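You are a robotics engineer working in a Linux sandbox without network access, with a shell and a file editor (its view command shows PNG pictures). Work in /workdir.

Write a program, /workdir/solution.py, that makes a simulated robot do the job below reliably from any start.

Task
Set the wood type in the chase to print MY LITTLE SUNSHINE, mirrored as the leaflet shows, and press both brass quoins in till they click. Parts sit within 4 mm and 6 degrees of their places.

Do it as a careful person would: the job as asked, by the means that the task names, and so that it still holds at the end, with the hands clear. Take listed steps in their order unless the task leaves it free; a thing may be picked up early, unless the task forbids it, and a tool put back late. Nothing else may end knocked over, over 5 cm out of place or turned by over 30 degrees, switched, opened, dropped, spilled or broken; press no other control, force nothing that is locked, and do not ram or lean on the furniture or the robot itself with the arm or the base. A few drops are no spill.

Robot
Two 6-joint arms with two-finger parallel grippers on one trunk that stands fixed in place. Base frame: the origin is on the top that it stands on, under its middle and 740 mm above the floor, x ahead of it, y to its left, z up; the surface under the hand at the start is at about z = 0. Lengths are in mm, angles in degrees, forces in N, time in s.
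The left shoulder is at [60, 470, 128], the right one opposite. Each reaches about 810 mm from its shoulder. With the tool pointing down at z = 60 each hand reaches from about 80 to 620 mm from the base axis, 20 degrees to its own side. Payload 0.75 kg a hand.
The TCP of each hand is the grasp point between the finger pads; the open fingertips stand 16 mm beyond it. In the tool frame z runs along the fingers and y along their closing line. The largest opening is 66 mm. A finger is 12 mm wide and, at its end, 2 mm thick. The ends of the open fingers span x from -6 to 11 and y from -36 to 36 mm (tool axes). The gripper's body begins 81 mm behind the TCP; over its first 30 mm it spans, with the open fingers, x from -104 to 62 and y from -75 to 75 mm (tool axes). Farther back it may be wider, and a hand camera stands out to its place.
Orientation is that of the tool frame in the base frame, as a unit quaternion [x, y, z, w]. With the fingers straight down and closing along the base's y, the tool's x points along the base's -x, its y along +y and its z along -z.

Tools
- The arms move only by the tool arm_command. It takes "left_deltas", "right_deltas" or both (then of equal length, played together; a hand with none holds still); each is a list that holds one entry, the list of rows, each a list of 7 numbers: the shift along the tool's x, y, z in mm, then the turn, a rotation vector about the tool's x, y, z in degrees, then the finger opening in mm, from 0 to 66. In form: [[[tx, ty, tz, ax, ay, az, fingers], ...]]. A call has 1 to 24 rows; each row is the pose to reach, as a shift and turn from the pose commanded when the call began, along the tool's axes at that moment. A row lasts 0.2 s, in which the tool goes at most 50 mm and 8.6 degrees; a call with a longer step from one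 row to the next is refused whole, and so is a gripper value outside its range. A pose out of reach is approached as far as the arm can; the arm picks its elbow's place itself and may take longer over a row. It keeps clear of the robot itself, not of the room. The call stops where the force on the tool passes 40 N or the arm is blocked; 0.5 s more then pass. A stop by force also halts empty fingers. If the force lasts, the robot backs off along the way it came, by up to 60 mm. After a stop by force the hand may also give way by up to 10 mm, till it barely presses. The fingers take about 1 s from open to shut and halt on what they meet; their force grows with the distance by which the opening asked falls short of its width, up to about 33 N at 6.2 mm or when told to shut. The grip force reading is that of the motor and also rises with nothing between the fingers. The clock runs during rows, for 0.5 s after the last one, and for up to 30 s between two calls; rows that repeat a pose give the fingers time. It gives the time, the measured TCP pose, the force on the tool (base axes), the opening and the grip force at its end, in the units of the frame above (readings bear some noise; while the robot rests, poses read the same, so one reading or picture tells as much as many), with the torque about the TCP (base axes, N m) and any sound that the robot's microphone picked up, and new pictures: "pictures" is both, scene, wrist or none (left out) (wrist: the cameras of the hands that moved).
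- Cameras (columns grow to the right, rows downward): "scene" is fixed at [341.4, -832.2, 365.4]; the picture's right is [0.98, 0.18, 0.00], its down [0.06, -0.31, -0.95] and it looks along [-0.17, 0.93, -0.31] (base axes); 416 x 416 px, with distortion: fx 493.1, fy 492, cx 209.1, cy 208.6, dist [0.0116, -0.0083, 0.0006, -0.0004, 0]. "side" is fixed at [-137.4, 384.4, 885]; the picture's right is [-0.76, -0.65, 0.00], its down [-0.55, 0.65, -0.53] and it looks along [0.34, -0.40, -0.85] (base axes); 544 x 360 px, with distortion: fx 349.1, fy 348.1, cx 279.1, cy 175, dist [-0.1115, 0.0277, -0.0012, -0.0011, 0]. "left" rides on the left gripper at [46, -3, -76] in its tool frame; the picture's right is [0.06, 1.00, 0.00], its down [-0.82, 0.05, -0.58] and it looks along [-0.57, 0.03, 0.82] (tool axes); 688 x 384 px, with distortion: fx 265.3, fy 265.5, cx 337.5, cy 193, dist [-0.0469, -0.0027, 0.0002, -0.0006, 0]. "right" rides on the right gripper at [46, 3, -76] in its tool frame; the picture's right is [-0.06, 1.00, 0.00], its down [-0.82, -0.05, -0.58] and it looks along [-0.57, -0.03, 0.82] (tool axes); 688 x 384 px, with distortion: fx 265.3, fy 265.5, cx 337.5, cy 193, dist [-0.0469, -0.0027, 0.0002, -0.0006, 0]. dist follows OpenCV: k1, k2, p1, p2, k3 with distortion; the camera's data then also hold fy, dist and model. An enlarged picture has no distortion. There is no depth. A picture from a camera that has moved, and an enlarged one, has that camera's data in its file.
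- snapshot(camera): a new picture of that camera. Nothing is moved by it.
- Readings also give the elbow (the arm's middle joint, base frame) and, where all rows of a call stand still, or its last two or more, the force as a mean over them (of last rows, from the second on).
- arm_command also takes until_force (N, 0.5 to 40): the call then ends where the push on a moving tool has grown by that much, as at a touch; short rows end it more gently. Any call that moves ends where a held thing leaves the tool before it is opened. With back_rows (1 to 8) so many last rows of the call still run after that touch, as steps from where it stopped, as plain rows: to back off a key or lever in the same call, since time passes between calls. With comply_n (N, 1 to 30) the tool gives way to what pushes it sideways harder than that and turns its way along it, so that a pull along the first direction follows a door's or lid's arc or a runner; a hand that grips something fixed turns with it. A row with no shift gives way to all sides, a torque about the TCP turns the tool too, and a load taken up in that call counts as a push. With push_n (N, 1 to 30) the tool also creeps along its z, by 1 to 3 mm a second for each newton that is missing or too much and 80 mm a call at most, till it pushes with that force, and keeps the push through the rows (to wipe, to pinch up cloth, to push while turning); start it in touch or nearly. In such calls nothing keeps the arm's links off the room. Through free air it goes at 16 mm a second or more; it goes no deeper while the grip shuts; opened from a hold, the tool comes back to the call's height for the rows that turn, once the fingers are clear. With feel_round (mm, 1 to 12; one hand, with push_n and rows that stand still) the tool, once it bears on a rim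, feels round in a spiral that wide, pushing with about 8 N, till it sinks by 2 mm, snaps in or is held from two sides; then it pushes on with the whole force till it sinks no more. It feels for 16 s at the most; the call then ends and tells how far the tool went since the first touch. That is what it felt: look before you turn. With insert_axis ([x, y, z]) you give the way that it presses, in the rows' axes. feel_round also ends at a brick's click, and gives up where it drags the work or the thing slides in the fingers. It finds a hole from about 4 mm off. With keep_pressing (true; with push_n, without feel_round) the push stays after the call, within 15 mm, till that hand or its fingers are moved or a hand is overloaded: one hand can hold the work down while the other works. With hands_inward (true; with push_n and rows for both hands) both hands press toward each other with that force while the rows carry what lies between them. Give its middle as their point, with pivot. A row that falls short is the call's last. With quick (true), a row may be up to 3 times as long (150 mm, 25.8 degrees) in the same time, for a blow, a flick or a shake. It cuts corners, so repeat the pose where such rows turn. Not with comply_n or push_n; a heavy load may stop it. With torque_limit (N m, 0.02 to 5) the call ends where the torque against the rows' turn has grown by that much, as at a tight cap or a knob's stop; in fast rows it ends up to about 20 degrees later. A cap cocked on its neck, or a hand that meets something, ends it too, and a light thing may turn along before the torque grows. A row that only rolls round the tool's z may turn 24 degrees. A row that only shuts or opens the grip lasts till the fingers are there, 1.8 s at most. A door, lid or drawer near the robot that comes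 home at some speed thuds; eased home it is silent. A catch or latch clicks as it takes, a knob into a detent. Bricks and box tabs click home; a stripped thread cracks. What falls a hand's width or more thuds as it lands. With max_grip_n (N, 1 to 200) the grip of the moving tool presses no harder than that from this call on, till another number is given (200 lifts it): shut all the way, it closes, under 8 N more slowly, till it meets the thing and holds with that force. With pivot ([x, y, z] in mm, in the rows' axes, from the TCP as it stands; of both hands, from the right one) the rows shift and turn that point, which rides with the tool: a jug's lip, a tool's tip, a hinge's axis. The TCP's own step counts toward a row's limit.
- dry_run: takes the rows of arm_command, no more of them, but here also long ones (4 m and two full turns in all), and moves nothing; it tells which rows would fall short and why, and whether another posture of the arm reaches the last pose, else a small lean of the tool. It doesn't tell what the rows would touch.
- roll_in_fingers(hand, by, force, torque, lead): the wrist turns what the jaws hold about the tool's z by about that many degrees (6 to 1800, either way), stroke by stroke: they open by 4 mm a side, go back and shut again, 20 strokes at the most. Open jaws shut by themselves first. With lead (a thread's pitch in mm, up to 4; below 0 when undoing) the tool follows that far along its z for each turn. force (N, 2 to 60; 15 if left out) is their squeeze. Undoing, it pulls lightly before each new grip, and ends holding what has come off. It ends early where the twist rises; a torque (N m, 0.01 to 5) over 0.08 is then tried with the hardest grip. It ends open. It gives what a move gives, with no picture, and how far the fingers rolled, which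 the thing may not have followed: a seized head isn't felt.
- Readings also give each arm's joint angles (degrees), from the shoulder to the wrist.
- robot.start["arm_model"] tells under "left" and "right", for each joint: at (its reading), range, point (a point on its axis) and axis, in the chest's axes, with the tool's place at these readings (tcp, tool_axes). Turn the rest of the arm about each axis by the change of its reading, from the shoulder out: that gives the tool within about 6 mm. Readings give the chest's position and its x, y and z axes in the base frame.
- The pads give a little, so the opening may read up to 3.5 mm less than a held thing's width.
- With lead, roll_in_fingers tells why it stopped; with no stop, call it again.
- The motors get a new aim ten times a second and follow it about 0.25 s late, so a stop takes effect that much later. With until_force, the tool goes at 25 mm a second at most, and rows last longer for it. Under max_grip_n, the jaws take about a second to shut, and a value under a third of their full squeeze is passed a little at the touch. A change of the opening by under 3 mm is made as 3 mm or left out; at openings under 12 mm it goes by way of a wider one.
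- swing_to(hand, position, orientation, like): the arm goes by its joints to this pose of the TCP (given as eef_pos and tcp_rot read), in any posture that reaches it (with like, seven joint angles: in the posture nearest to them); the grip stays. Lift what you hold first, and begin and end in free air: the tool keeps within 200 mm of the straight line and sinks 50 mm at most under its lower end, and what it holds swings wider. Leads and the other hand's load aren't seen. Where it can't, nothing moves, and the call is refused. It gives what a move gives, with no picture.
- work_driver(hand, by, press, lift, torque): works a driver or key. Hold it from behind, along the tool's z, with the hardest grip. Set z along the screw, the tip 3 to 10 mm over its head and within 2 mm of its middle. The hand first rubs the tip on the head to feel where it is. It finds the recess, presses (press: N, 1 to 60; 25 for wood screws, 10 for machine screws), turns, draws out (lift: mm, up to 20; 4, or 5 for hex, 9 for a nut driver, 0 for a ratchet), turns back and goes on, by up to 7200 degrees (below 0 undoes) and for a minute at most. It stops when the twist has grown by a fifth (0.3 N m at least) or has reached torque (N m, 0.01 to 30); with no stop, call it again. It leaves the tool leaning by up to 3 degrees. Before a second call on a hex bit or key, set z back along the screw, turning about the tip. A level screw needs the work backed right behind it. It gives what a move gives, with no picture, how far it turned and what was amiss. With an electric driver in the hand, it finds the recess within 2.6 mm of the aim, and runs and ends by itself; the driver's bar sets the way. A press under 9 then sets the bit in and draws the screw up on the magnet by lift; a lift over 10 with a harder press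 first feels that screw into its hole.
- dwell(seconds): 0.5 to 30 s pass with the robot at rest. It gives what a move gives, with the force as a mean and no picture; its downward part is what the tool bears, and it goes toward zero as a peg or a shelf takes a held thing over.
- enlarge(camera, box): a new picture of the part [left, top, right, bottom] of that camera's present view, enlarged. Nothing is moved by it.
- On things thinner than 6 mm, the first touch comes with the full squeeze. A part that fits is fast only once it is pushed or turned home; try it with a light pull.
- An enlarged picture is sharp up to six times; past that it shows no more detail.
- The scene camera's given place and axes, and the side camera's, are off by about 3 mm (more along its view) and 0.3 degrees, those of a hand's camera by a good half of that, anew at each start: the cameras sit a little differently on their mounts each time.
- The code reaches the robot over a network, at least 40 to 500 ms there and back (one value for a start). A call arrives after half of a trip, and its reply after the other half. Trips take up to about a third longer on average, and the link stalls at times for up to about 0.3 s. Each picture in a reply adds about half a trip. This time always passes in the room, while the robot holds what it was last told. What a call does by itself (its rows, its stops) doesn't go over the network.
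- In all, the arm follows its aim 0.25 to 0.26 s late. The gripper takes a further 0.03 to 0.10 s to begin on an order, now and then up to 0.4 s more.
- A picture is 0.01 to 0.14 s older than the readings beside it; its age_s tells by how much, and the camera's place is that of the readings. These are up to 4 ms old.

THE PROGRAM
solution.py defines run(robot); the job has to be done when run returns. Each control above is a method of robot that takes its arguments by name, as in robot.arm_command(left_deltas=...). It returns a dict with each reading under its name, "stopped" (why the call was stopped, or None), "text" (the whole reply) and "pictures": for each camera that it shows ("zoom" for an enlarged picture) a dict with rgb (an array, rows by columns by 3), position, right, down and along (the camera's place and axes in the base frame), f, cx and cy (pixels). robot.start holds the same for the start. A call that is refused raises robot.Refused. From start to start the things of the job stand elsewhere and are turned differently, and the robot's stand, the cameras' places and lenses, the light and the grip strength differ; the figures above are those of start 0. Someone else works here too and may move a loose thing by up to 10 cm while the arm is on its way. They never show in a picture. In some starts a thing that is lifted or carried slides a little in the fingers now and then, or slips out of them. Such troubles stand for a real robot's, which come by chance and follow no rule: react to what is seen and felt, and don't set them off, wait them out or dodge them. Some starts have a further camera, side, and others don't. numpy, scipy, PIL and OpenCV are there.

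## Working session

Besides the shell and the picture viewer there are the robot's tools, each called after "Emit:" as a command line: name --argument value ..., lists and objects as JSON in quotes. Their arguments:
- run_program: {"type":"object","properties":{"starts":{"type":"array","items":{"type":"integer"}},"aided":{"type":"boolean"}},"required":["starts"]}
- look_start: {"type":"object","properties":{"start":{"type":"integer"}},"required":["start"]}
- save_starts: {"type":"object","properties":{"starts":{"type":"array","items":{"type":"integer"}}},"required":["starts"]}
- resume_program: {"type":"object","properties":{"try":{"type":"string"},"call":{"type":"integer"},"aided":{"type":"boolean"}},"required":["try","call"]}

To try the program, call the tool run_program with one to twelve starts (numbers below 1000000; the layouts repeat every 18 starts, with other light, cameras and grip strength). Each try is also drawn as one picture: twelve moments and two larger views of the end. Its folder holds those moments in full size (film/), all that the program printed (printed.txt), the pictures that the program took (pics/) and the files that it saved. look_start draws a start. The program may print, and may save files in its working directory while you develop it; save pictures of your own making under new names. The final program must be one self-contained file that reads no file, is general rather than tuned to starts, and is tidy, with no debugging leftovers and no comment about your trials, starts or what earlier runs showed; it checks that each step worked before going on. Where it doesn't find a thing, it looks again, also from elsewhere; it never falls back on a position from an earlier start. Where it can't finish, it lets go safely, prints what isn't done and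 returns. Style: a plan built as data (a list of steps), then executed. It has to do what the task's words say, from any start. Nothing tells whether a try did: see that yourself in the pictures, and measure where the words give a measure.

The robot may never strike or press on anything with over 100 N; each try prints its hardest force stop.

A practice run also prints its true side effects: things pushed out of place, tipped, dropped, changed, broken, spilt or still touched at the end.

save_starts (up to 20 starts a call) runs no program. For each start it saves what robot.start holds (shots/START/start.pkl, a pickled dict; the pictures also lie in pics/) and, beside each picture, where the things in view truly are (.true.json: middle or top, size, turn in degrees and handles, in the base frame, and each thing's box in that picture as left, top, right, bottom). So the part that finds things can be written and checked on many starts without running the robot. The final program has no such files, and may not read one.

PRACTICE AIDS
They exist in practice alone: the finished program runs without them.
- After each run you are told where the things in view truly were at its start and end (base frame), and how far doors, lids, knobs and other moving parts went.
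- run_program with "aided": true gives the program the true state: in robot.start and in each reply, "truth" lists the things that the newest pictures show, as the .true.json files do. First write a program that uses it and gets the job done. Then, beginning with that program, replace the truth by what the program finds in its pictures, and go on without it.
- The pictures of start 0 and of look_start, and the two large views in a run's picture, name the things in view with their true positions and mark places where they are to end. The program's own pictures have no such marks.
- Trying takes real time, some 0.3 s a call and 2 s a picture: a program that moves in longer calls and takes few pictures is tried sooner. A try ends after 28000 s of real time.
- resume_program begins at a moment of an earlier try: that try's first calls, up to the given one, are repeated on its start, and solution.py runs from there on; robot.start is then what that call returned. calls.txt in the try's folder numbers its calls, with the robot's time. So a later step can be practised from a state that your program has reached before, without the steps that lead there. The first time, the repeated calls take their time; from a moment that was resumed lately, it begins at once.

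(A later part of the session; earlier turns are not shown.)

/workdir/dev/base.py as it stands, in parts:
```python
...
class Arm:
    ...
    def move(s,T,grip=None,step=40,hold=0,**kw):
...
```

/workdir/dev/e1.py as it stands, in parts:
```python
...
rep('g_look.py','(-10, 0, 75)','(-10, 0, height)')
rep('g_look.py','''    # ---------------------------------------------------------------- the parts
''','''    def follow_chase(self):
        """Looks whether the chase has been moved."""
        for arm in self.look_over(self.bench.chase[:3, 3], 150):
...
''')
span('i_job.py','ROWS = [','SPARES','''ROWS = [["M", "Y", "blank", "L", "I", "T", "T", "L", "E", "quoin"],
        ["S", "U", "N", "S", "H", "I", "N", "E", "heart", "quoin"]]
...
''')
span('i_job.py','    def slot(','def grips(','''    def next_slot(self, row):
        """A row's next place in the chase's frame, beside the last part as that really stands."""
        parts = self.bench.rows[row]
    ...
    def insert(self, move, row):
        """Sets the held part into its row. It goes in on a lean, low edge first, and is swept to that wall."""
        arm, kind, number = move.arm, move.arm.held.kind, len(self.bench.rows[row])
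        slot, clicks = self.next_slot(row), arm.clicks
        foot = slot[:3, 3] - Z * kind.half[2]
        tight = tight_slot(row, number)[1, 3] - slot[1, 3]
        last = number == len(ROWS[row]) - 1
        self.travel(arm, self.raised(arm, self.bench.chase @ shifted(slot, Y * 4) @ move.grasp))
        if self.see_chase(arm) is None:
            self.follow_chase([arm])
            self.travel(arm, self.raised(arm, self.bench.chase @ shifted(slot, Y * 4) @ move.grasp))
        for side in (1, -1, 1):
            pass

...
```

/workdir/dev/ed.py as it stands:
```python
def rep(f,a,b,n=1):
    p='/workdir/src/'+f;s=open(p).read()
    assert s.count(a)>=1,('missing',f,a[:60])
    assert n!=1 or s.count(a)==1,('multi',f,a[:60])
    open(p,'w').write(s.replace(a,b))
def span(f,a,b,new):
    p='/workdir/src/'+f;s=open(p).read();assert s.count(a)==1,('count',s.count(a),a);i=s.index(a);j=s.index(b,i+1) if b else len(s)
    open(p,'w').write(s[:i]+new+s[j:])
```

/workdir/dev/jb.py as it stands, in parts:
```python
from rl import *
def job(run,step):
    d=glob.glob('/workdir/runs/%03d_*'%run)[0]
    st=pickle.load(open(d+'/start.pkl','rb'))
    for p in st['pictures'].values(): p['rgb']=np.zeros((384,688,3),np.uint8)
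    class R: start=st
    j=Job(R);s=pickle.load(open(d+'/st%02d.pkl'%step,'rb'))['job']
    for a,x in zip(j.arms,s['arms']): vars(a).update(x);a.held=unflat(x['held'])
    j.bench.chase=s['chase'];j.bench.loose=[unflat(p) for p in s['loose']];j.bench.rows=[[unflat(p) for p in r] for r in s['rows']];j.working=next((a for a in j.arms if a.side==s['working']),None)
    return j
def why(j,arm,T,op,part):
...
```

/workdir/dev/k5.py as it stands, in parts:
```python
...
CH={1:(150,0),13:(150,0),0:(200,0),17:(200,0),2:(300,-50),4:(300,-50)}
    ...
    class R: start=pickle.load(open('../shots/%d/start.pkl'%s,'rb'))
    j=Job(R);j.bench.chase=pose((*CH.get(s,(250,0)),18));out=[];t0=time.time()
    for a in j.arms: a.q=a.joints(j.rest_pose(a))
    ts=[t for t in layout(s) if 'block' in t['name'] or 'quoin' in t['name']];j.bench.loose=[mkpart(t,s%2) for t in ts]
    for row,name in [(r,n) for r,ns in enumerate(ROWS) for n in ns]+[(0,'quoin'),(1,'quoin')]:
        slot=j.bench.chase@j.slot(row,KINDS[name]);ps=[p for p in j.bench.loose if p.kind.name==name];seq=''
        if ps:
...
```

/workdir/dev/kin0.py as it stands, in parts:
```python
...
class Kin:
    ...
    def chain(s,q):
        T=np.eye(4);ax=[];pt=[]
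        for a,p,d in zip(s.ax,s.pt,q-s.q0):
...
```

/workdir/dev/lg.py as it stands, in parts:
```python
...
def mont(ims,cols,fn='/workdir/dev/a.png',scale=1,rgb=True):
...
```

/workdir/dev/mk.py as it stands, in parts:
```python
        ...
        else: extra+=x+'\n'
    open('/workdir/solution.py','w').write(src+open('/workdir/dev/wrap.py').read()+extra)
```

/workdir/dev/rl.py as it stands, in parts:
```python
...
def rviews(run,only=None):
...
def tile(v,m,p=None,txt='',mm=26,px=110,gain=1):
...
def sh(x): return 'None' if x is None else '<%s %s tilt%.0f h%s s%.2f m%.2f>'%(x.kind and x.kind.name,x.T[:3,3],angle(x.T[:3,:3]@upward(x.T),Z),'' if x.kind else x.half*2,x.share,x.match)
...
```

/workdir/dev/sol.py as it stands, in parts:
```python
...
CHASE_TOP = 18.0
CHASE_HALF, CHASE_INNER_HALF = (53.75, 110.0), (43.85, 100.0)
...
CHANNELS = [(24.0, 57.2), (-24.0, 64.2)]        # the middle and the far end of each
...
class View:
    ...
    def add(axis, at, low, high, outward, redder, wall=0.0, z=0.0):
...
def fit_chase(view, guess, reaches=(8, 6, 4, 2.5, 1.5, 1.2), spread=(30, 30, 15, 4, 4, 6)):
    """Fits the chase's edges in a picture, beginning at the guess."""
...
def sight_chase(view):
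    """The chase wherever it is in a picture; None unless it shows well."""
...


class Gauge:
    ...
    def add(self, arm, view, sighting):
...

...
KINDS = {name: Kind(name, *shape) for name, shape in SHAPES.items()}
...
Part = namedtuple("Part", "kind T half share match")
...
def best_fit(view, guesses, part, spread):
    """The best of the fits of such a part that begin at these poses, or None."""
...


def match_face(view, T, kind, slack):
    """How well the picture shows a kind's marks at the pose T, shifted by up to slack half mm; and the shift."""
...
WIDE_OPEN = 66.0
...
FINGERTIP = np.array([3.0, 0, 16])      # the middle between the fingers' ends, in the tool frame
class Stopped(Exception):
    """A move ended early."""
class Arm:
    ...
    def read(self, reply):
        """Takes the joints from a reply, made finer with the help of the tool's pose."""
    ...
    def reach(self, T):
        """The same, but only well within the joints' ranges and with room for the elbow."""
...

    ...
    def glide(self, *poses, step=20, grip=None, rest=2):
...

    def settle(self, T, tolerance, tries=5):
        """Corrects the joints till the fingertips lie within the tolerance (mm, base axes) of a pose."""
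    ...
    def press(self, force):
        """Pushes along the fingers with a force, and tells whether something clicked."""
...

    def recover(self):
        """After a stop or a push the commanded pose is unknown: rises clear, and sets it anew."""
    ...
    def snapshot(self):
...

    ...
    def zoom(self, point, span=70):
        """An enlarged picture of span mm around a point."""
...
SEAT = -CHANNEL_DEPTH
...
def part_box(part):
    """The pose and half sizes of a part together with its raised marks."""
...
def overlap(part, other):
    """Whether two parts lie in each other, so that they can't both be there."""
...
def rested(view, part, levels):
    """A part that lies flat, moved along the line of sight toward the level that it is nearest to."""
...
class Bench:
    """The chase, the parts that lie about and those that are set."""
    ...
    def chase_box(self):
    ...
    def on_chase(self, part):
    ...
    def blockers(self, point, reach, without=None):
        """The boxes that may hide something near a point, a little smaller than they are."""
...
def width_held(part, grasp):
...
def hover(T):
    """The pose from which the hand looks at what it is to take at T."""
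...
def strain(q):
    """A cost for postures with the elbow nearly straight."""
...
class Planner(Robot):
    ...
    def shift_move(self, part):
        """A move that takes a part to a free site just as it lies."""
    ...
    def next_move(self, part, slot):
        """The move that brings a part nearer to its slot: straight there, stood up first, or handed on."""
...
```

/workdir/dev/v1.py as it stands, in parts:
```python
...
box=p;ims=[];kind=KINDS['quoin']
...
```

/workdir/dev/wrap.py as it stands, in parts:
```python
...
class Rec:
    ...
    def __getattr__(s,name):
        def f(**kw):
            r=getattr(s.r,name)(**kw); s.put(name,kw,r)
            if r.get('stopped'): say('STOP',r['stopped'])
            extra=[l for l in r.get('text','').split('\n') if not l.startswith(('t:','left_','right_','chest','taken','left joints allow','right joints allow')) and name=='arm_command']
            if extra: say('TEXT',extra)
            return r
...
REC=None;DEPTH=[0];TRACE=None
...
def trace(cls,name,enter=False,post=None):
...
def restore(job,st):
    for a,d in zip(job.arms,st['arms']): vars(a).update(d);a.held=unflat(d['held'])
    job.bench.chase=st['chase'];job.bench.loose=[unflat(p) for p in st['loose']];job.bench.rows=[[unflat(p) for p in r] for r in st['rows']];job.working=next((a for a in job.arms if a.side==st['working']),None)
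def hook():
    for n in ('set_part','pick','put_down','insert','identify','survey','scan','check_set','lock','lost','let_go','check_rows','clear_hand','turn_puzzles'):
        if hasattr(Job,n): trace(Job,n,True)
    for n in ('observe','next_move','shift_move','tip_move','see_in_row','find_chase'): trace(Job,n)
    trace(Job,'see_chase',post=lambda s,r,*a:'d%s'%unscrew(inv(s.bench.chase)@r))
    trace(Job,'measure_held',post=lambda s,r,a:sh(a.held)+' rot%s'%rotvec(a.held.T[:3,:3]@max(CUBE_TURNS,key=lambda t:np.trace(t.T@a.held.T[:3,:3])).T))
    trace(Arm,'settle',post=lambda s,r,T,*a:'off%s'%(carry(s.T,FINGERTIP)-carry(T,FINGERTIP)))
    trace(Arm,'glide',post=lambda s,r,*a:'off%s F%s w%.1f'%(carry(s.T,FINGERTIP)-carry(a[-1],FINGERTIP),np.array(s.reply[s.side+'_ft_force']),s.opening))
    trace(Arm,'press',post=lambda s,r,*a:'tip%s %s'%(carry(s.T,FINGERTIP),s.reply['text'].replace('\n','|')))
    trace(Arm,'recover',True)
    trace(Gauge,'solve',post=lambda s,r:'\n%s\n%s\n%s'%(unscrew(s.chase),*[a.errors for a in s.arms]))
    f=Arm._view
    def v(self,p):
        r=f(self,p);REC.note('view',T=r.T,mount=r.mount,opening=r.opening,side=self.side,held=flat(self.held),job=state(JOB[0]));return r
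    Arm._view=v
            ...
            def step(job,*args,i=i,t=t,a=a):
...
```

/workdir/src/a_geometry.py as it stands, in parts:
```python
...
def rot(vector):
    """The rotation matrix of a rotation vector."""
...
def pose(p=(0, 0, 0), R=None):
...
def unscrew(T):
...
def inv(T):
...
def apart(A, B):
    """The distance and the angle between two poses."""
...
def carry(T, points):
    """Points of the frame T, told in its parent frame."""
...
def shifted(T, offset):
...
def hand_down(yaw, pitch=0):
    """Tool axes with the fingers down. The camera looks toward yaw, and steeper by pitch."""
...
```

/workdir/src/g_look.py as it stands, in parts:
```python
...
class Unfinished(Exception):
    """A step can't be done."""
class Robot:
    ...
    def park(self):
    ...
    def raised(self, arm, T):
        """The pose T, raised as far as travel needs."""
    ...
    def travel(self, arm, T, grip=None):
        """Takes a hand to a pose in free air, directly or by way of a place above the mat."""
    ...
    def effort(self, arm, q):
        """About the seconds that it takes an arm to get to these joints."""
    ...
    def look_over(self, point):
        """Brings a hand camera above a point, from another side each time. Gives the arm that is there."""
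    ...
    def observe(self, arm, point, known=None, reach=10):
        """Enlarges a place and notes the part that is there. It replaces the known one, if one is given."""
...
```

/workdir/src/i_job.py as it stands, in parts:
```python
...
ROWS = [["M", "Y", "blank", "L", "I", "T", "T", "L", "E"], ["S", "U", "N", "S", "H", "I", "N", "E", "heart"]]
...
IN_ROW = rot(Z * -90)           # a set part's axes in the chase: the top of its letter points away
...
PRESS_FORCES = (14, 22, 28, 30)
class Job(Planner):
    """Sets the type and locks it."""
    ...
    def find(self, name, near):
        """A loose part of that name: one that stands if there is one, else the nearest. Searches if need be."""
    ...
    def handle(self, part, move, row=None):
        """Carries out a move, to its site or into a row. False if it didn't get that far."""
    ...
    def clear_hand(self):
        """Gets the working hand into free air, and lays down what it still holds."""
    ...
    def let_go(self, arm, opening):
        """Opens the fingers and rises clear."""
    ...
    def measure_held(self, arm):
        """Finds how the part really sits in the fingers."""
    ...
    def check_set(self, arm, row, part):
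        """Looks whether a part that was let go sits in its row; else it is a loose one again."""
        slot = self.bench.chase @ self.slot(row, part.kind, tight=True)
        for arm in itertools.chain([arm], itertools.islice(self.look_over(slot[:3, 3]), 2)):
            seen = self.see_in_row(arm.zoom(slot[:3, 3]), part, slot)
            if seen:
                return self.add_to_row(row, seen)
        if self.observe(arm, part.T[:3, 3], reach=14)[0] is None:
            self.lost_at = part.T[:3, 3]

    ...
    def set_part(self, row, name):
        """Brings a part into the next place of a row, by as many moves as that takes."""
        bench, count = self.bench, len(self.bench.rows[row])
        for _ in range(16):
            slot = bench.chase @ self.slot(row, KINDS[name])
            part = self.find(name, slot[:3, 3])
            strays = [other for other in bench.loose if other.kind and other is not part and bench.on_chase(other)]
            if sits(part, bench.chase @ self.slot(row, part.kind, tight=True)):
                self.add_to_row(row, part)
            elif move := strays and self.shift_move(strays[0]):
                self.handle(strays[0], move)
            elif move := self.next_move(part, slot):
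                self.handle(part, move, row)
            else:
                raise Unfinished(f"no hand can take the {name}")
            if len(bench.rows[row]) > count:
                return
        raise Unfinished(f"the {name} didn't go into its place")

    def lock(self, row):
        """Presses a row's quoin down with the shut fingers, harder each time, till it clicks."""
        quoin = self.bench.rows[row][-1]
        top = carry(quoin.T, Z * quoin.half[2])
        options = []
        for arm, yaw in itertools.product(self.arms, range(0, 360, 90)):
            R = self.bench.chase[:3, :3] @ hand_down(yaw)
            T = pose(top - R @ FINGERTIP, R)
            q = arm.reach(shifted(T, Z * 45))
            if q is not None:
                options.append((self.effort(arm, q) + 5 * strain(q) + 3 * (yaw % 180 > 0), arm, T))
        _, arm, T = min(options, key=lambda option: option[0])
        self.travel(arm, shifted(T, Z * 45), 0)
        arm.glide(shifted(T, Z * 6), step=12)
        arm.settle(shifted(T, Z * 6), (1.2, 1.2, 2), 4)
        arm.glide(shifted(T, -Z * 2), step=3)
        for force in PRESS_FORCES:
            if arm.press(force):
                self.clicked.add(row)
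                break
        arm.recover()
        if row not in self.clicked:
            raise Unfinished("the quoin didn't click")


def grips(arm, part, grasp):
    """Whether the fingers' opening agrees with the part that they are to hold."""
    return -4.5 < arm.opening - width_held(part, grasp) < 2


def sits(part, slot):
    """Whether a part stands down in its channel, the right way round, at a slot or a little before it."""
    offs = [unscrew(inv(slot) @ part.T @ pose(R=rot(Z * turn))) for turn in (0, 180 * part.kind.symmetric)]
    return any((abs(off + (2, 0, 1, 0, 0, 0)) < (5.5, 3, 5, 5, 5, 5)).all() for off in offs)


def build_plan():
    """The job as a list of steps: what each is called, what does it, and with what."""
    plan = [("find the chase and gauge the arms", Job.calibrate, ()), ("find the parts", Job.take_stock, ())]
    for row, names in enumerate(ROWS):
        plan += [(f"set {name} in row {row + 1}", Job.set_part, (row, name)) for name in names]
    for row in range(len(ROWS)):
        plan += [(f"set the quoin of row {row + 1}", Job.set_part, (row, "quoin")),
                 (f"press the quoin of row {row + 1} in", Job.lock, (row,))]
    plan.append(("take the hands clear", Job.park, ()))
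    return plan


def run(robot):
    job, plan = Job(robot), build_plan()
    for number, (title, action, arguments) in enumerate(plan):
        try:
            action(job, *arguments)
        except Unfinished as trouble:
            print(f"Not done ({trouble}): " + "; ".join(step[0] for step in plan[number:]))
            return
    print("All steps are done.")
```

```bash
cd /workdir/dev; grep -c see_chase ../runs/012_start21/trace.txt; grep see_chase ../runs/012_start21/trace.txt | sed 's/.* d\[/[/' | tr '\n' ' '; python - <<'E'
s=open('e1.py').read()
s=s[:s.index("span('i_job.py','    def slot(',")]
s=s[:s.index("rep('g_look.py','''    # ---------------------------------------------------------------- the parts")]+s[s.index("span('i_job.py','ROWS = ['"):]
s+='''
span('i_job.py','    def slot(',None,open('tail.txt').read())
'''
open('e1.py','w').write(s)
E
cat > tail.txt <<'E'
    def next_slot(self, row):
        """A row's next place in the chase's frame, beside the last part as that really stands."""
        parts = self.bench.rows[row]
        play = (inv(self.bench.chase) @ parts[-1].T - tight_slot(row, len(parts) - 1))[1, 3] if parts else 0
        return shifted(tight_slot(row, len(parts)), Y * max(play, -1))

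    def follow_chase(self, arm):
        """Looks for the whole chase from where the hand is, and tells whether it has been moved."""
        seen = sight_chase(arm.snapshot())
        moved = seen is not None and (apart(self.bench.chase, on_table(seen.T)) > (2.5, 1.2)).any()
        if moved:
            self.bench.move_chase(on_table(seen.T))
        return moved

    def see_chase(self, arm):
        """The chase's pose as the hand that holds a part above it sees it."""
        view, chase, T = arm.snapshot(), self.bench.chase, arm.T
        view.blockers = self.bench.blockers(chase[:3, 3], 200)
        view.blockers.append(part_box(arm.held._replace(T=view.tool @ arm.held.T)))
        seen = fit_chase(view, chase, (3, 2.1, 1.5, 1.2), (2, 0.05, 0.5, 0.1, 0.2, 0.5))
        if seen and seen.share > 0.5 and seen.count > 60:
            return seen.T
        arm.glide(shifted(T, Z * 90))
        if self.follow_chase(arm):
            raise Stopped("the chase has been moved")
        arm.glide(T)
        return chase

    def insert(self, move, row):
        """Sets the held part into its row. It goes in on a lean, low edge first, and is swept to that wall."""
        arm, kind, number = move.arm, move.arm.held.kind, len(self.bench.rows[row])
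        slot, last, clicks = self.next_slot(row), number == len(ROWS[row]) - 1, arm.clicks
        foot, tight = slot[:3, 3] - Z * kind.half[2], tight_slot(row, number)[1, 3] - slot[1, 3]
        self.travel(arm, self.raised(arm, self.bench.chase @ shifted(slot, Y * 4) @ move.grasp))
        for side in (1, -1, 1):
            self.measure_held(arm)
            chase = self.see_chase(arm)

            def tool(x, y, z, lean=0):
                placed = pose(foot + (side * x, y, z), rot(Y * side * lean)) @ pose(-foot) @ slot
                return chase @ placed @ inv(arm.held.T)

            arm.glide(tool(-2.5, 4, 28, 6))
            arm.settle(tool(-2.5, 4, 28, 6), (2, 1.5, 3), 3)
            arm.glide(tool(-2.5, 4, 13, 6), step=6)
            y = tight + 1.6 if last else 4
            if last:
                arm.glide(tool(-2.5, tight - 2, 13, 6), step=2)
            arm.settle(tool(-2.5, y, 13, 6), (1.2, 0.7 if last else 1.5, 2.5), 4)
            arm.glide(tool(-2.5, y, 5, 6), tool(3, y, 4, 6), tool(1.5, y, -1.5, 2), tool(0, y, -2), step=2.5)
            if carry(inv(chase) @ arm.T @ arm.held.T, -Z * kind.half[2])[2] < SEAT + 4:
                break
            arm.glide(tool(0, y, 20), tool(0, 4, 34), step=10)
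        if not last:
            arm.glide(tool(0, min(tight, 0) - 2.5, -0.5), step=2)
        part = arm.held._replace(T=self.bench.chase @ inv(chase) @ arm.T @ arm.held.T)
        self.let_go(arm, move.opening)
        if last and arm.clicks > clicks:
            self.clicked.add(row)
        self.check_set(arm, row, part)

    def check_set(self, arm, row, part):
        """Looks whether a part that was let go sits in its row; else it is a loose one again."""
        number = len(self.bench.rows[row])
        for arm in itertools.chain([arm], itertools.islice(self.look_over(part.T[:3, 3]), 2)):
            seen = self.see_in_row(arm, row, number)
            if seen:
                return self.add_to_row(row, seen)
        if self.observe(arm, part.T[:3, 3], reach=14)[0] is None:
            self.lost_at = part.T[:3, 3]

    def add_to_row(self, row, part):
        """Notes a part as set. Those before it have been pushed tight by it."""
        bench = self.bench
        bench.loose = [other for other in bench.loose if not overlap(part, other)]
        bench.rows[row] = [other._replace(T=bench.chase @ tight_slot(row, number))
                           for number, other in enumerate(bench.rows[row])] + [part]

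    def see_in_row(self, arm, row, number):
        """The part that belongs in a place of a row, if the hand camera shows it sitting there."""
        bench, kind = self.bench, KINDS[ROWS[row][number]]
        slot = bench.chase @ tight_slot(row, number)
        view = arm.zoom(slot[:3, 3])
        view.blockers = [box for box in bench.blockers(slot[:3, 3], 70)
                         if np.linalg.norm(box[0][:3, 3] - slot[:3, 3]) > 9] + [bench.chase_box()]
        guesses = [slot @ pose(X * shift) for shift in (0, 2, -2, -4)]
        guesses.append(slot @ pose(match_face(view, slot, kind, 8)[1]))
        part = best_fit(view, guesses, Part(kind, slot, kind.half, 0, 0), (2, 1.5, 1.5, 1.5, 1.5, 2))
        if part and sits(part, slot) and (part.match > kind.finish.least_match if kind.marks else part.share > 0.7):
            return rested(view, part, [CHASE_TOP + SEAT])
        return None

    def set_part(self, row, number):
        """Brings a part into its place in a row, by as many moves as that takes."""
        bench, name = self.bench, ROWS[row][number]
        for _ in range(16):
            slot = bench.chase @ self.next_slot(row)
            part = self.find(name, slot[:3, 3])
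            strays = [other for other in bench.loose if other.kind and other is not part and bench.on_chase(other)]
            if sits(part, bench.chase @ tight_slot(row, number)):
                self.add_to_row(row, part)
            elif move := strays and self.shift_move(strays[0]):
                self.handle(strays[0], move)
            elif move := self.next_move(part, slot):
                self.handle(part, move, row)
            else:
                raise Unfinished(f"no hand can take the {name}")
            if len(bench.rows[row]) > number:
                return
        raise Unfinished(f"the {name} didn't go into its place")

    def astray(self):
        """The places (row, number) of the set parts that no picture shows there now."""
        places = [(row, number) for row, parts in enumerate(self.bench.rows) for number in range(len(parts))]
        for arm in itertools.islice(self.look_over(self.bench.chase[:3, 3], 110), 5):
            self.follow_chase(arm)
            places = [place for place in places if not self.see_in_row(arm, *place)]
            if not places:
                break
        return places

    def mend_rows(self):
        """Looks over the set type. From a part on that is out of place, its row is set anew."""
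        bench, places = self.bench, self.astray()
        for row, parts in enumerate(list(bench.rows)):
            wrong = [number for its_row, number in places if its_row == row]
            if wrong:
                bench.rows[row], self.lost_at = parts[:wrong[0]], parts[wrong[0]].T[:3, 3]
                bench.loose += [part for number, part in enumerate(parts) if number > wrong[0] and number not in wrong]
                for number in range(wrong[0], len(parts)):
                    self.set_part(row, number)

    def press_pose(self, top):
        """An arm and its pose for the fingertips to bear on a point, lying across the row if that can be."""
        options = []
        for arm, yaw in itertools.product(self.arms, range(0, 360, 90)):
            R = self.bench.chase[:3, :3] @ hand_down(yaw)
            T = pose(top - R @ FINGERTIP, R)
            q = arm.reach(shifted(T, Z * 45))
            if q is not None:
                options.append((self.effort(arm, q) + 5 * strain(q) + 8 * (yaw % 180 > 0), arm, T))
        return min(options, key=lambda option: option[0])[1:]

    def lock(self, row):
        """Presses a row's quoin down with the shut fingers, harder each time, till it clicks."""
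        for _ in range(3):
            if row in self.clicked:
                return
            quoin = self.bench.rows[row][-1]
            arm, T = self.press_pose(carry(quoin.T, Z * quoin.half[2]))
            try:
                self.travel(arm, hover(T), WIDE_OPEN)
                seen = self.see_in_row(arm, row, len(ROWS[row]) - 1) or quoin
                T = shifted(T, (seen.T - quoin.T)[:3, 3] * (1, 1, 0))
                arm.glide(shifted(T, Z * 30), grip=0, rest=6)
                arm.glide(shifted(T, Z * 6), step=12)
                arm.settle(shifted(T, Z * 6), (1.2, 1.2, 2), 4)
                arm.glide(shifted(T, -Z * 2), step=3)
                if any(arm.press(force) for force in PRESS_FORCES):
                    self.clicked.add(row)
            except Stopped as stop:
                print(f"A press was stopped and is begun anew: {stop}")
            self.working.recover()
        if row not in self.clicked:
            raise Unfinished("the quoin didn't click")

    def proofread(self):
        """Looks over the locked type once more."""
        places = self.astray()
        if places:
            raise Unfinished("not seen in place: " + ", ".join(f"{ROWS[row][n]} in row {row + 1}" for row, n in places))

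    def retire(self):
        """Lays down what a hand still holds and takes the hands clear, as far as that can be done."""
        with contextlib.suppress(Unfinished, Stopped, self.robot.Refused):
            if self.working:
                self.clear_hand()
            self.park()


def tight_slot(row, number):
    """A part's pose in the chase's frame when its row is pushed tight."""
    *before, kind = (KINDS[name] for name in ROWS[row][:number + 1])
    along = sum(2 * other.half[0] for other in before) + kind.half[0] - CHASE_INNER_HALF[1]
    return pose((CHANNELS[row][0], along, SEAT + kind.half[2]), IN_ROW)


def sits(part, slot):
    """Whether a part stands down in its channel, the right way round, at a slot or a little before it."""
    offs = [unscrew(inv(slot) @ part.T @ pose(R=rot(Z * turn))) for turn in (0, 180 * part.kind.symmetric)]
    return any((abs(off + (2, 0, 1, 0, 0, 0)) < (5.5, 3, 5, 5, 5, 5)).all() for off in offs)


def grips(arm, part, grasp):
    """Whether the fingers' opening agrees with the part that they are to hold."""
    return -4.5 < arm.opening - width_held(part, grasp) < 2


def build_plan():
    """The job as a list of steps: what each is called, what does it, and with what."""
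    rows = list(enumerate(ROWS))
    return [("find the chase and gauge the arms", Job.calibrate, ()),
            ("find the parts", Job.take_stock, ()),
            *((f"set {name} in row {row + 1}", Job.set_part, (row, number))
              for row, names in rows for number, name in enumerate(names[:-1])),
            ("look over the type", Job.mend_rows, ()),
            *((f"set the quoin of row {row + 1}", Job.set_part, (row, len(names) - 1)) for row, names in rows),
            *((f"press the quoin of row {row + 1} in", Job.lock, (row,)) for row, _ in rows),
            ("proofread", Job.proofread, ()),
            ("take the hands clear", Job.park, ())]


def run(robot):
    job, plan = Job(robot), build_plan()
    for number, (title, action, arguments) in enumerate(plan):
        try:
            action(job, *arguments)
        except (Unfinished, Stopped, robot.Refused) as trouble:
            job.retire()
            print(f"Not done ({trouble}): " + "; ".join(step[0] for step in plan[number:]))
            return
    print("All steps are done.")
E
python e1.py; python - <<'E'
p='/workdir/dev/wrap.py';s=open(p).read()
s=s.replace("job.bench.chase=st['chase'];","job.bench.chase=job.bench.home=st['chase'];[setattr(a,'clicks',getattr(a,'clicks',0)) for a in job.arms];")
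s=s.replace("'check_rows',","'mend_rows','proofread',").replace("'see_in_row','find_chase'","'see_in_row','find_chase','follow_chase','astray'")
s=s.replace("""post=lambda s,r,*a:'tip%s %s'%(carry(s.T,FINGERTIP),s.reply['text'].replace('\\n','|'))""","post=lambda s,r,*a:'tip%s F%s'%(carry(s.T,FINGERTIP),REC.last[s.side+'_ft_force'])")
s=s.replace("np.array(s.reply[s.side+'_ft_force'])","np.array(REC.last[s.side+'_ft_force'])")
s=s.replace("            if r.get('stopped')","            if 'left_ft_force' in r: s.last=r\n            if r.get('stopped')")
open(p,'w').write(s)
p='/workdir/dev/jb.py';s=open(p).read();s=s.replace("j.bench.chase=s['chase']","j.bench.chase=j.bench.home=s['chase']");open(p,'w').write(s)
p='/workdir/dev/k5.py';s=open(p).read();s=s.replace("j.bench.chase=pose((*CH.get(s,(250,0)),18))","j.bench=Bench(pose((*CH.get(s,(250,0)),18)))").replace("for n in ns]+[(0,'quoin'),(1,'quoin')]","for n in ns]").replace("j.slot(row,KINDS[name])","j.next_slot(row)");open(p,'w').write(s)
E
grep -n "s.reply\|\.reply" wrap.py ../src/*; python mk.py dev resume=012:20; python -c "import sol"
```

```text
18
[-0.1  0.   0.8 -0.1  0.3  0. ]  [-0.2  0.  -0.3 -0.1  0.9  0.1]  [-0.1  0.   0.7  0.   0.6 -0. ]  [-0.9 -0.  -0.3  0.1  0.3 -0.1]  [-0.8 -0.  -0.2 -0.   0.3 -0. ]  [-0.8 -0.  -0.2 -0.   0.4 -0. ]  [-0.1 -0.   0.2 -0.2  0.6  0. ]  [-0.4 -0.  -0.2 -0.2  0.5  0.1]  [-0.2  0.1  0.1 -0.   0.6 -0.1]  [ 0.2 -0.1  1.1 -0.1  0.1 -0.1]  [-0.2  0.  -0.2 -0.   0.3 -0.4]  [ 0.  -0.1  0.9 -0.2 -0.1 -0.1]  [ 0.2  0.   1.2 -0.1 -0.1 -0.3]  [-0.4  0.  -0.2  0.3 -0.  -0. ]  [-0.3  0.  -0.4  0.2  0.   0. ]  [ 0.1 -0.1  0.9 -0.4 -0.4 -0.2]  [-0.2 -0.1  0.6 -0.5 -0.7 -0.2]  [-0.1  0.1 -0.3 -0.   0.   0. ]  resume /workdir/runs/012_start21 call 532
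```

Emit:
resume_program --try "012_start21" --call 532

```text
start 21: the program ran to its end; ended at 1151 s after 221 calls; force stops 0; side effects: none; picture: runs/015_start21/film.png
truly, at the start (base frame, mm): letter m type block middle [88.0, -210.0, 12.0], turned 146.0 degrees; letter y type block middle [360.0, -122.0, 19.0], turned -10.0 degrees; blank spacing block middle [389.0, -412.0, 10.0], turned 139.0 degrees; letter l type block middle [181.0, 273.0, 19.0], turned 92.0 degrees; letter i type block middle [362.0, 308.0, 19.0], turned -131.0 degrees; letter t type block middle [357.0, -262.0, 19.0], turned 50.0 degrees; letter t type block middle [343.0, 73.0, 19.0], turned -174.0 degrees; letter l type block middle [169.0, 311.0, 19.0], turned 146.0 degrees; letter e type block middle [360.0, 6.0, 19.0], turned -8.0 degrees; letter s type block middle [331.0, -65.0, 19.0], turned -171.0 degrees; letter u type block middle [263.0, 294.0, 19.0], turned 83.0 degrees; letter n type block middle [239.0, -140.0, 19.0], turned 61.0 degrees; letter s type block middle [441.0, -75.0, 19.0], turned -17.0 degrees; letter h type block middle [214.0, 338.0, 19.0], turned -71.0 degrees; letter i type block middle [460.0, 113.0, 19.0], turned 15.0 degrees; letter n type block middle [131.0, -153.0, 12.0], turned -55.0 degrees
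truly, at the end (base frame, mm): letter m type block middle [274.0, -91.0, 22.0], turned -90.0 degrees; letter y type block middle [274.0, -73.0, 22.0], turned -90.0 degrees; blank spacing block middle [274.0, -57.0, 20.0], turned 90.0 degrees; letter l type block middle [274.0, -43.0, 22.0], turned -90.0 degrees; letter i type block middle [226.0, -15.0, 22.0], turned 90.0 degrees; letter t type block middle [274.0, 0.0, 22.0], turned -90.0 degrees; letter t type block middle [274.0, -16.0, 22.0], turned -90.0 degrees; letter l type block middle [275.0, 15.0, 22.0], turned -90.0 degrees; letter e type block middle [274.0, 30.0, 22.0], turned -90.0 degrees; letter s type block middle [226.0, -93.0, 22.0], turned -90.0 degrees; letter u type block middle [226.0, -78.0, 22.0], turned -90.0 degrees; letter n type block middle [226.0, -61.0, 22.0], turned 90.0 degrees; letter s type block middle [226.0, -45.0, 22.0], turned -90.0 degrees; letter h type block middle [226.0, -29.0, 22.0], turned -90.0 degrees; letter i type block middle [275.0, -30.0, 22.0], turned -90.0 degrees; letter n type block middle [226.0, 0.0, 22.0], turned 90.0 degrees
A move was stopped and is begun anew: out of reach
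All steps are done.
```

```bash
cd /workdir/runs/015_start21; grep -v -e settle -e glide trace.txt | sed 's/tilt//g; s/  */ /g' | awk '/see_in_row/{sub(/.*see_in_row/,"");printf "%s;",$0;next}{print}' | cut -c1-1800 | grep -v -e ' pick <' -e put_down -e let_go | cut -c1-1500
```

```text
 532 865.3 === step 20 look over the type wall 0
 532 865.3 mend_rows
 534 867.2 follow_chase left -> False 
 left 0 0 -> <M [263.1 -86. 20.3] 0 yaw1 h s0.80 m0.96> ; left 0 1 -> <Y [263.2 -67. 20.5] 0 yaw1 h s0.88 m0.97> ; left 0 2 -> <blank [262.9 -50.6 19.7] 0 yaw2 h s0.76 m0.00> ; left 0 3 -> <L [263.4 -36.9 20.4] 0 yaw1 h s0.84 m0.95> ; left 0 4 -> <I [263.6 -24.3 20.4] 0 yaw1 h s0.88 m0.90> ; left 0 5 -> <T [263.1 -10.2 20.5] 0 yaw1 h s0.76 m0.89> ; left 0 6 -> <T [262.5 5.9 20.5] 0 yaw1 h s0.76 m0.91> ; left 0 7 -> <L [263.1 20.7 20.6] 0 yaw-0 h s0.88 m0.95> ; left 0 8 -> <E [262.8 35.3 20.3] 0 yaw0 h s0.86 m0.96> ; left 1 0 -> <S [215.3 -87.6 20.6] 0 yaw-1 h s0.88 m0.97> ; left 1 1 -> <U [215.2 -72.5 20.7] 0 yaw-1 h s0.92 m0.98> ; left 1 2 -> <N [215.3 -56. 20.7] 0 yaw-0 h s0.84 m0.99> ; left 1 3 -> <S [214.8 -40.1 20.7] 0 yaw-0 h s0.80 m0.98> ; left 1 4 -> <H [214.7 -24.3 20.6] 0 yaw-0 h s0.80 m0.99> ; left 1 5 -> <I [214.4 -9.6 20.5] 0 yaw-0 h s0.92 m0.99> ; left 1 6 -> <N [214.3 4.5 20.4] 0 yaw-0 h s0.92 m0.96> ; left 1 7 -> <E [215.3 20.6 21. ] 0 yaw1 h s0.80 m0.95> ; left 1 8 -> <heart [214. 38. 20.4] 0 yaw1 h s0.93 m0.97> ; 552 867.2 astray -> [] cpu1.5
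 552 867.2 === step 21 set the quoin of row 1 wall 11
 552 867.2 set_part 0 9
 552 867.2 next_move <quoin [386.4 34.5 15. ] 90 yaw-143 h s0.85 m0.88> T[262.5 51.7 20. ] -> <left ax[-0. -1. -0.] z[1. 0. 0.] o34 site[360.6 39.7 15. ]> 
 554 874.0 observe left [386.4 34.5 15. ] <quoin [386.4 34.5 15. ] 90 yaw-143 h s0.85 m0.88> -> (<quoin [387.6 33.2 14.7] 90 yaw-144 h s0.94 m0.00> V) 
 562 885.0 pick -> True 
 564 886.8 measure_held left -> None <quoin [ 4. 1. 17.7] 91 yaw-90 h s0.77 m0.88> rot[ 0.3 0.7 -0.1] 
 572 896.5 observe left [360.6 39.7 15. ] <quoin [360.6 39.7 15. ] 90 yaw-150 h s0.77 m0.88> 14 -> (<quoin [358.7 41.3 14.6] 90 yaw-150 h s0.86 m0.00> V) 
 572 896.5 next_move <quoin [358.7 41.3 14.6] 90 yaw-150 h s0.86 m0.00> T[262.5 51.7 20. ] -> <left ax[0. 1. 0.] z[ 0.8 0. -0.6] o34 site[421.1 -39.9 17. ]> 
 575 903.7 observe left [358.7 41.3 14.6] <quoin [358.7 41.3 14.6] 90 yaw-150 h s0.86 m0.00> -> (<quoin [358.7 41.2 14.3] 90 yaw-150 h s0.87 m0.00> V) 
 583 914.8 pick -> True 
 585 920.0 measure_held left -> None <quoin [ 5.2 1. 20.5] 103 yaw90 h s1.00 m0.00> rot[ -0. -12.6 -0.3] 
 593 929.4 observe left [421.1 -39.9 17. ] <quoin [421.1 -39.9 17. ] 0 yaw90 h s1.00 m0.00> 14 -> (<quoin [417.1 -38.1 16.7] 0 yaw-90 h s0.84 m0.71> V) 
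 593 929.4 next_move <quoin [417.1 -38.1 16.7] 0 yaw-90 h s0.84 m0.71> T[262.5 51.7 20. ] -> <right ax[-0. -1. -0.] z[ 0. 0. -1.] o34 siteNone> 
 596 938.4 observe right [417.1 -38.1 16.7] <quoin [417.1 -38.1 16.7] 0 yaw-90 h s0.84 m0.71> -> (<quoin [422.5 -37. 16.6] 0 yaw91 h s0.92 m0.96> V) 
 602 946.7 pick -> True 
 602 946.7 insert <right ax[-0. -1. -0.] z[ 0. 0. -1.] o34 siteNone> 0
 604 952.0 measure_held right -> None <quoin [ 2.8 0.8 18.1] 180 yaw-90 h s0.85 m0.54> rot[0.1 0.4 0.1] 
 605 952.0 see_chase right -> T[239.6 3.8 19.1] d[ 0.8 -0.1 1.1 -0.4 1. 0.2] 
 613 965.2 check_set right 0 <quoin [262.4 50.5 19.9] 0 yaw0 h s0.85 m0.54>
 right 0 9 -> None ; right 0 9 -> <quoin [262.7 51.3 20.3] 0 yaw0 h s1.00 m0.79> ; 616 967.2 === step 22 set the quoin of row 2 wall 111
 616 967.2 set_part 1 9
 616 967.2 next_move <quoin [439.2 49.9 14.7] 90 yaw97 h s0.80 m0.72> T[214.5 58.1 20. ] -> <right ax[-0. -0. -1.] z[0.9 0.3 0. ] o32 site[360.5 59.7 15. ]> cpu1.1
 618 971.1 observe right [439.2 49.9 14.7] <quoin [439.2 49.9 14.7] 90 yaw97 h s0.80 m0.72> -> (<quoin [438.5 49.8 15.1] 90 yaw98 h s0.98 m0.00> V) 
 623 978.3 clear_hand
 623 978.3 recover
 625 979.1 measure_held right -> None <quoin [ 2.8 0.7 15.8] 90 yaw180 h s0.89 m0.00> rot[ 0.4 20.3 -0.1] 
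 627 981.4 measure_held right -> None <quoin [ 2.8 0.7 16.2] 90 yaw180 h s0.95 m0.00> rot[ 0.1 12.7 -0.1] 
 635 991.3 observe right [420.6 40.1 15. ] <quoin [420.6 40.1 15. ] 90 yaw90 h s0.95 m0.00> 14 -> (<quoin [420.3 38.5 14.5] 90 yaw90 h s0.97 m0.00> V) 
 635 991.3 next_move <quoin [420.3 38.5 14.5] 90 yaw90 h s0.97 m0.00> T[214.5 58.1 20. ] -> <right ax[-0. -0. -1.] z[0.9 0.3 0. ] o32 site[360.6 39.7 15. ]> cpu1.2
 637 995.4 observe right [420.3 38.5 14.5] <quoin [420.3 38.5 14.5] 90 yaw90 h s0.97 m0.00> -> (<quoin [419.7 37.8 15. ] 90 yaw90 h s0.97 m0.00> V) 
 646 1007.6 pick -> True 
 648 1011.0 measure_held right -> None <quoin [ 5.4 0.7 20.6] 90 yaw180 h s0.92 m0.00> rot[-0.2 20.1 -0.1] 
 657 1021.3 observe right [360.6 39.7 15. ] <quoin [360.6 39.7 15. ] 90 yaw30 h s0.92 m0.00> 14 -> (<quoin [359.4 38.8 15. ] 90 yaw30 h s1.00 m0.00> V) 
 657 1021.3 next_move <quoin [359.4 38.8 15. ] 90 yaw30 h s1.00 m0.00> T[214.5 58.1 20. ] -> <right ax[0. 1. 0.] z[ 0.8 0. -0.7] o34 site[360.6 39.7 17. ]> 
 659 1026.5 observe right [359.4 38.8 15. ] <quoin [359.4 38.8 15. ] 90 yaw30 h s1.00 m0.00> -> (<quoin [360.9 39.2 14.2] 90 yaw30 h s0.71 m0.00> V) 
 666 1036.3 pick -> True 
 669 1042.9 measure_held right -> None <quoin [ 2. 0.7 17.1] 132 yaw90 h s0.95 m0.00> rot[ 0.5 -41.8 -0.1] 
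 678 1053.5 observe right [360.6 39.7 17. ] <quoin [360.6 39.7 17. ] 0 yaw180 h s0.95 m0.00> 14 -> (<quoin [361.2 38.7 16.9] 0 yaw-179 h s1.00 m0.93> V) 
 678 1053.5 next_move <quoin [361.2 38.7 16.9] 0 yaw-179 h s1.00 m0.93> T[214.5 58.1 20. ] -> <left ax[-0. -1. -0.] z[ 0. 0. -1.] o34 siteNone> 
 682 1064.4 observe left [361.2 38.7 16.9] <quoin [361.2 38.7 16.9] 0 yaw-179 h s1.00 m0.93> -> (<quoin [360.9 42.6 16.3] 0 yaw-180 h s0.84 m0.91> V) 
 688 1072.6 pick -> True 
 688 1072.6 insert <left ax[-0. -1. -0.] z[ 0. 0. -1.] o34 siteNone> 1
 691 1079.7 measure_held left -> None <quoin [ 3.2 1.1 18. ] 179 yaw-90 h s0.98 m0.57> rot[0.9 0.5 0.1] 
 692 1079.7 see_chase left -> T[238.7 3.8 18.2] d[-0.2 -0.1 0.2 -0.1 -1. 0.1] 
 701 1094.3 check_set left 1 <quoin [213.9 57.1 20. ] 1 yaw0 h s0.98 m0.57>
 left 1 9 -> <quoin [214.2 58.7 20. ] 0 yaw1 h s0.93 m0.88> ; 702 1094.3 === step 23 press the quoin of row 1 in wall 248
 702 1094.3 lock 0
 left 0 9 -> None ; 708 1107.5 TEXT ['heard: snap']
 708 1107.5 press 14 -> True tip[262. 51.3 27.4] F[0.6, -1.1, 18.5] 
 708 1107.5 recover
 711 1112.3 === step 24 press the quoin of row 2 in wall 276
 711 1112.3 lock 1
 left 1 9 -> None ; 718 1124.5 TEXT ['heard: snap']
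 718 1124.5 press 14 -> True tip[214.2 57.9 27.8] F[1.4, -0.4, 16.4] 
 718 1124.5 recover
 721 1129.3 === step 25 proofread wall 302
 721 1129.3 proofread
 723 1131.3 follow_chase left -> False 
 left 0 0 -> None ; left 0 1 -> None ; left 0 2 -> <blank [261.2 -51.3 19.8] 0 yaw0 h s0.87 m0.00> ; left 0 3 -> <L [261.7 -37.7 20.8] 0 yaw-0 h s0.76 m0.98> ; left 0 4 -> <I [262.2 -25.3 20.3] 0 yaw1 h s0.97 m0.98> ; left 0 5 -> <T [261.2 -11.3 21.1] 0 yaw0 h s1.00 m0.96> ; left 0 6 -> <T [261.1 4.6 20.7] 0 yaw0 h s0.97 m0.98> ; left 0 7 -> <L [261.4 19.4 20.8] 0 yaw-0 h s0.88 m0.97> ; left 0 8 -> <E [261.4 33.7 20.6] 0 yaw0 h s0.89 m0.94> ; left 0 9 -> <quoin [261.1 51.5 20.1] 0 yaw0 h s0.92 m0.98> ; left 1 0 -> <S [214.7 -88.2 20.6] 0 yaw0 h s0.89 m0.97> ; left 1 1 -> <U [214.6 -73.2 20.4] 0 yaw1 h s0.76 m0.99> ; left 1 2 -> <N [214.5 -56.7 20.3] 0 yaw1 h s0.88 m0.98> ; left 1 3 -> <S [214.4 -40.4 20.5] 0 yaw0 h s0.94 m0.96> ; left 1 4 -> <H [214.1 -24.9 20.5] 0 yaw0 h s0.88 m0.98> ; left 1 5 -> <I [213.7 -10.2 20.4] 0 yaw0 h s0.97 m0.99> ; left 1 6 -> <N [213.8 4. 20.3] 0 yaw0 h s0.97 m0.98> ; left 1 7 -> <E [213.5 19.6 20.6] 0 yaw0 h s0.97 m0.98> ; left 1 8 -> <heart [213.2 37.5 20.6] 0 yaw1 h s0.87 m0.98> ; left 1 9 -> <quoin [213.2 58.1 19.5] 0 yaw-0 h s0.91 m0.79> ; 745 1139.4 follow_chase left -> False 
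 left 0 0 -> None ; left 0 1 -> None ; 750 1146.7 follow_chase left -> False 
 left 0 0 -> <M [263.4 -86.5 20.4] 0 yaw1 h s0.80 m0.95> ; left 0 1 -> <Y [263.6 -67.5 20.5] 0 yaw1 h s0.91 m0.97> ; 752 1146.7 astray -> [] cpu2.4
 752 1146.7 === step 26 take the hands clear wall 326
 753 1151.0 end wall 328
 753 1151.0 loose <A [306.6 219.5 17.9] 0 yaw3 h s0.93 m0.93>
 753 1151.0 loose <R [366.1 275.1 18.1] 0 yaw-3 h s0.83 m0.97>
 753 1151.0 loose <O [367.8 163.4 17.4] 0 yaw-177 h s0.91 m0.97>
```

```bash
cd /workdir/dev; cat > q6.py <<'E'
from rl import *
import re,sys
ims=[]
for run in map(int,sys.argv[1:]):
  d=glob.glob('../runs/%03d_*'%run)[0]
  todo={int(m[1]):(int(m[2]),int(m[3])) for m in re.finditer(r'(\d+) +\S+ +see_in_row \w+ (\d) (\d) -> None',open(d+'/trace.txt').read())}
  for n,v in rviews(run,todo).items():
    b=v.bench;row,number=todo[n];kind=KINDS[ROWS[row][number]];slot=b.chase@tight_slot(row,number)
    v.blockers=[box for box in b.blockers(slot[:3,3],70) if np.linalg.norm(box[0][:3,3]-slot[:3,3])>9]+[b.chase_box()]
    guesses = [slot @ pose(X * shift) for shift in (0, 2, -2, -4)]+[slot @ pose(match_face(v, slot, kind, 8)[1])]
    f=best_fit(v, guesses, Part(kind, slot, kind.half, 0, 0), (2, 1.5, 1.5, 1.5, 1.5, 2))
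    print(n,kind.name,sh(f),f and unscrew(inv(slot)@f.T),match_face(v, slot, kind, 8));ims.append(tile(v,slot[:3,3],f,str(n),24,240))
mont(ims,5)
E
python q6.py 15
```

```text
614 quoin <quoin [262.5  50.6  23.1] tilt1 h s0.82 m0.65> [-0.5 -0.1  3.1 -0.2 -1.3  0.4] (0.6211040019989014, array([-1.5, -0.5,  0. ]))
704 quoin <quoin [262.   52.3  19.5] tilt1 h s0.70 m0.54> [-2.2 -0.6 -0.5  0.7 -0.9  0.2] (0.5310824513435364, array([-2.5, -3. ,  0. ]))
713 quoin <quoin [210.1  59.5  15.8] tilt7 h s0.80 m0.36> [-2.8 -4.4 -4.2 -6.9  0.1 -0.3] (0.30289605259895325, array([-2.5, -4. ,  0. ]))
724 M <M [262.1 -85.9  21.1] tilt2 h s0.71 m0.52> [-0.6 -1.3  0.3  2.3  0.6 -0.7] (0.5217706561088562, array([-0.5, -1.5,  0. ]))
725 Y <Y [261.9 -67.3  20.9] tilt1 h s0.88 m0.31> [-0.6 -1.4  0.1  0.4 -0.9  0.1] (0.3147326707839966, array([-0.5, -2. ,  0. ]))
746 M None None (-0.2864607274532318, array([-4.,  3.,  0.]))
747 Y None None (0.07734350115060806, array([3.5, 4. , 0. ]))
```

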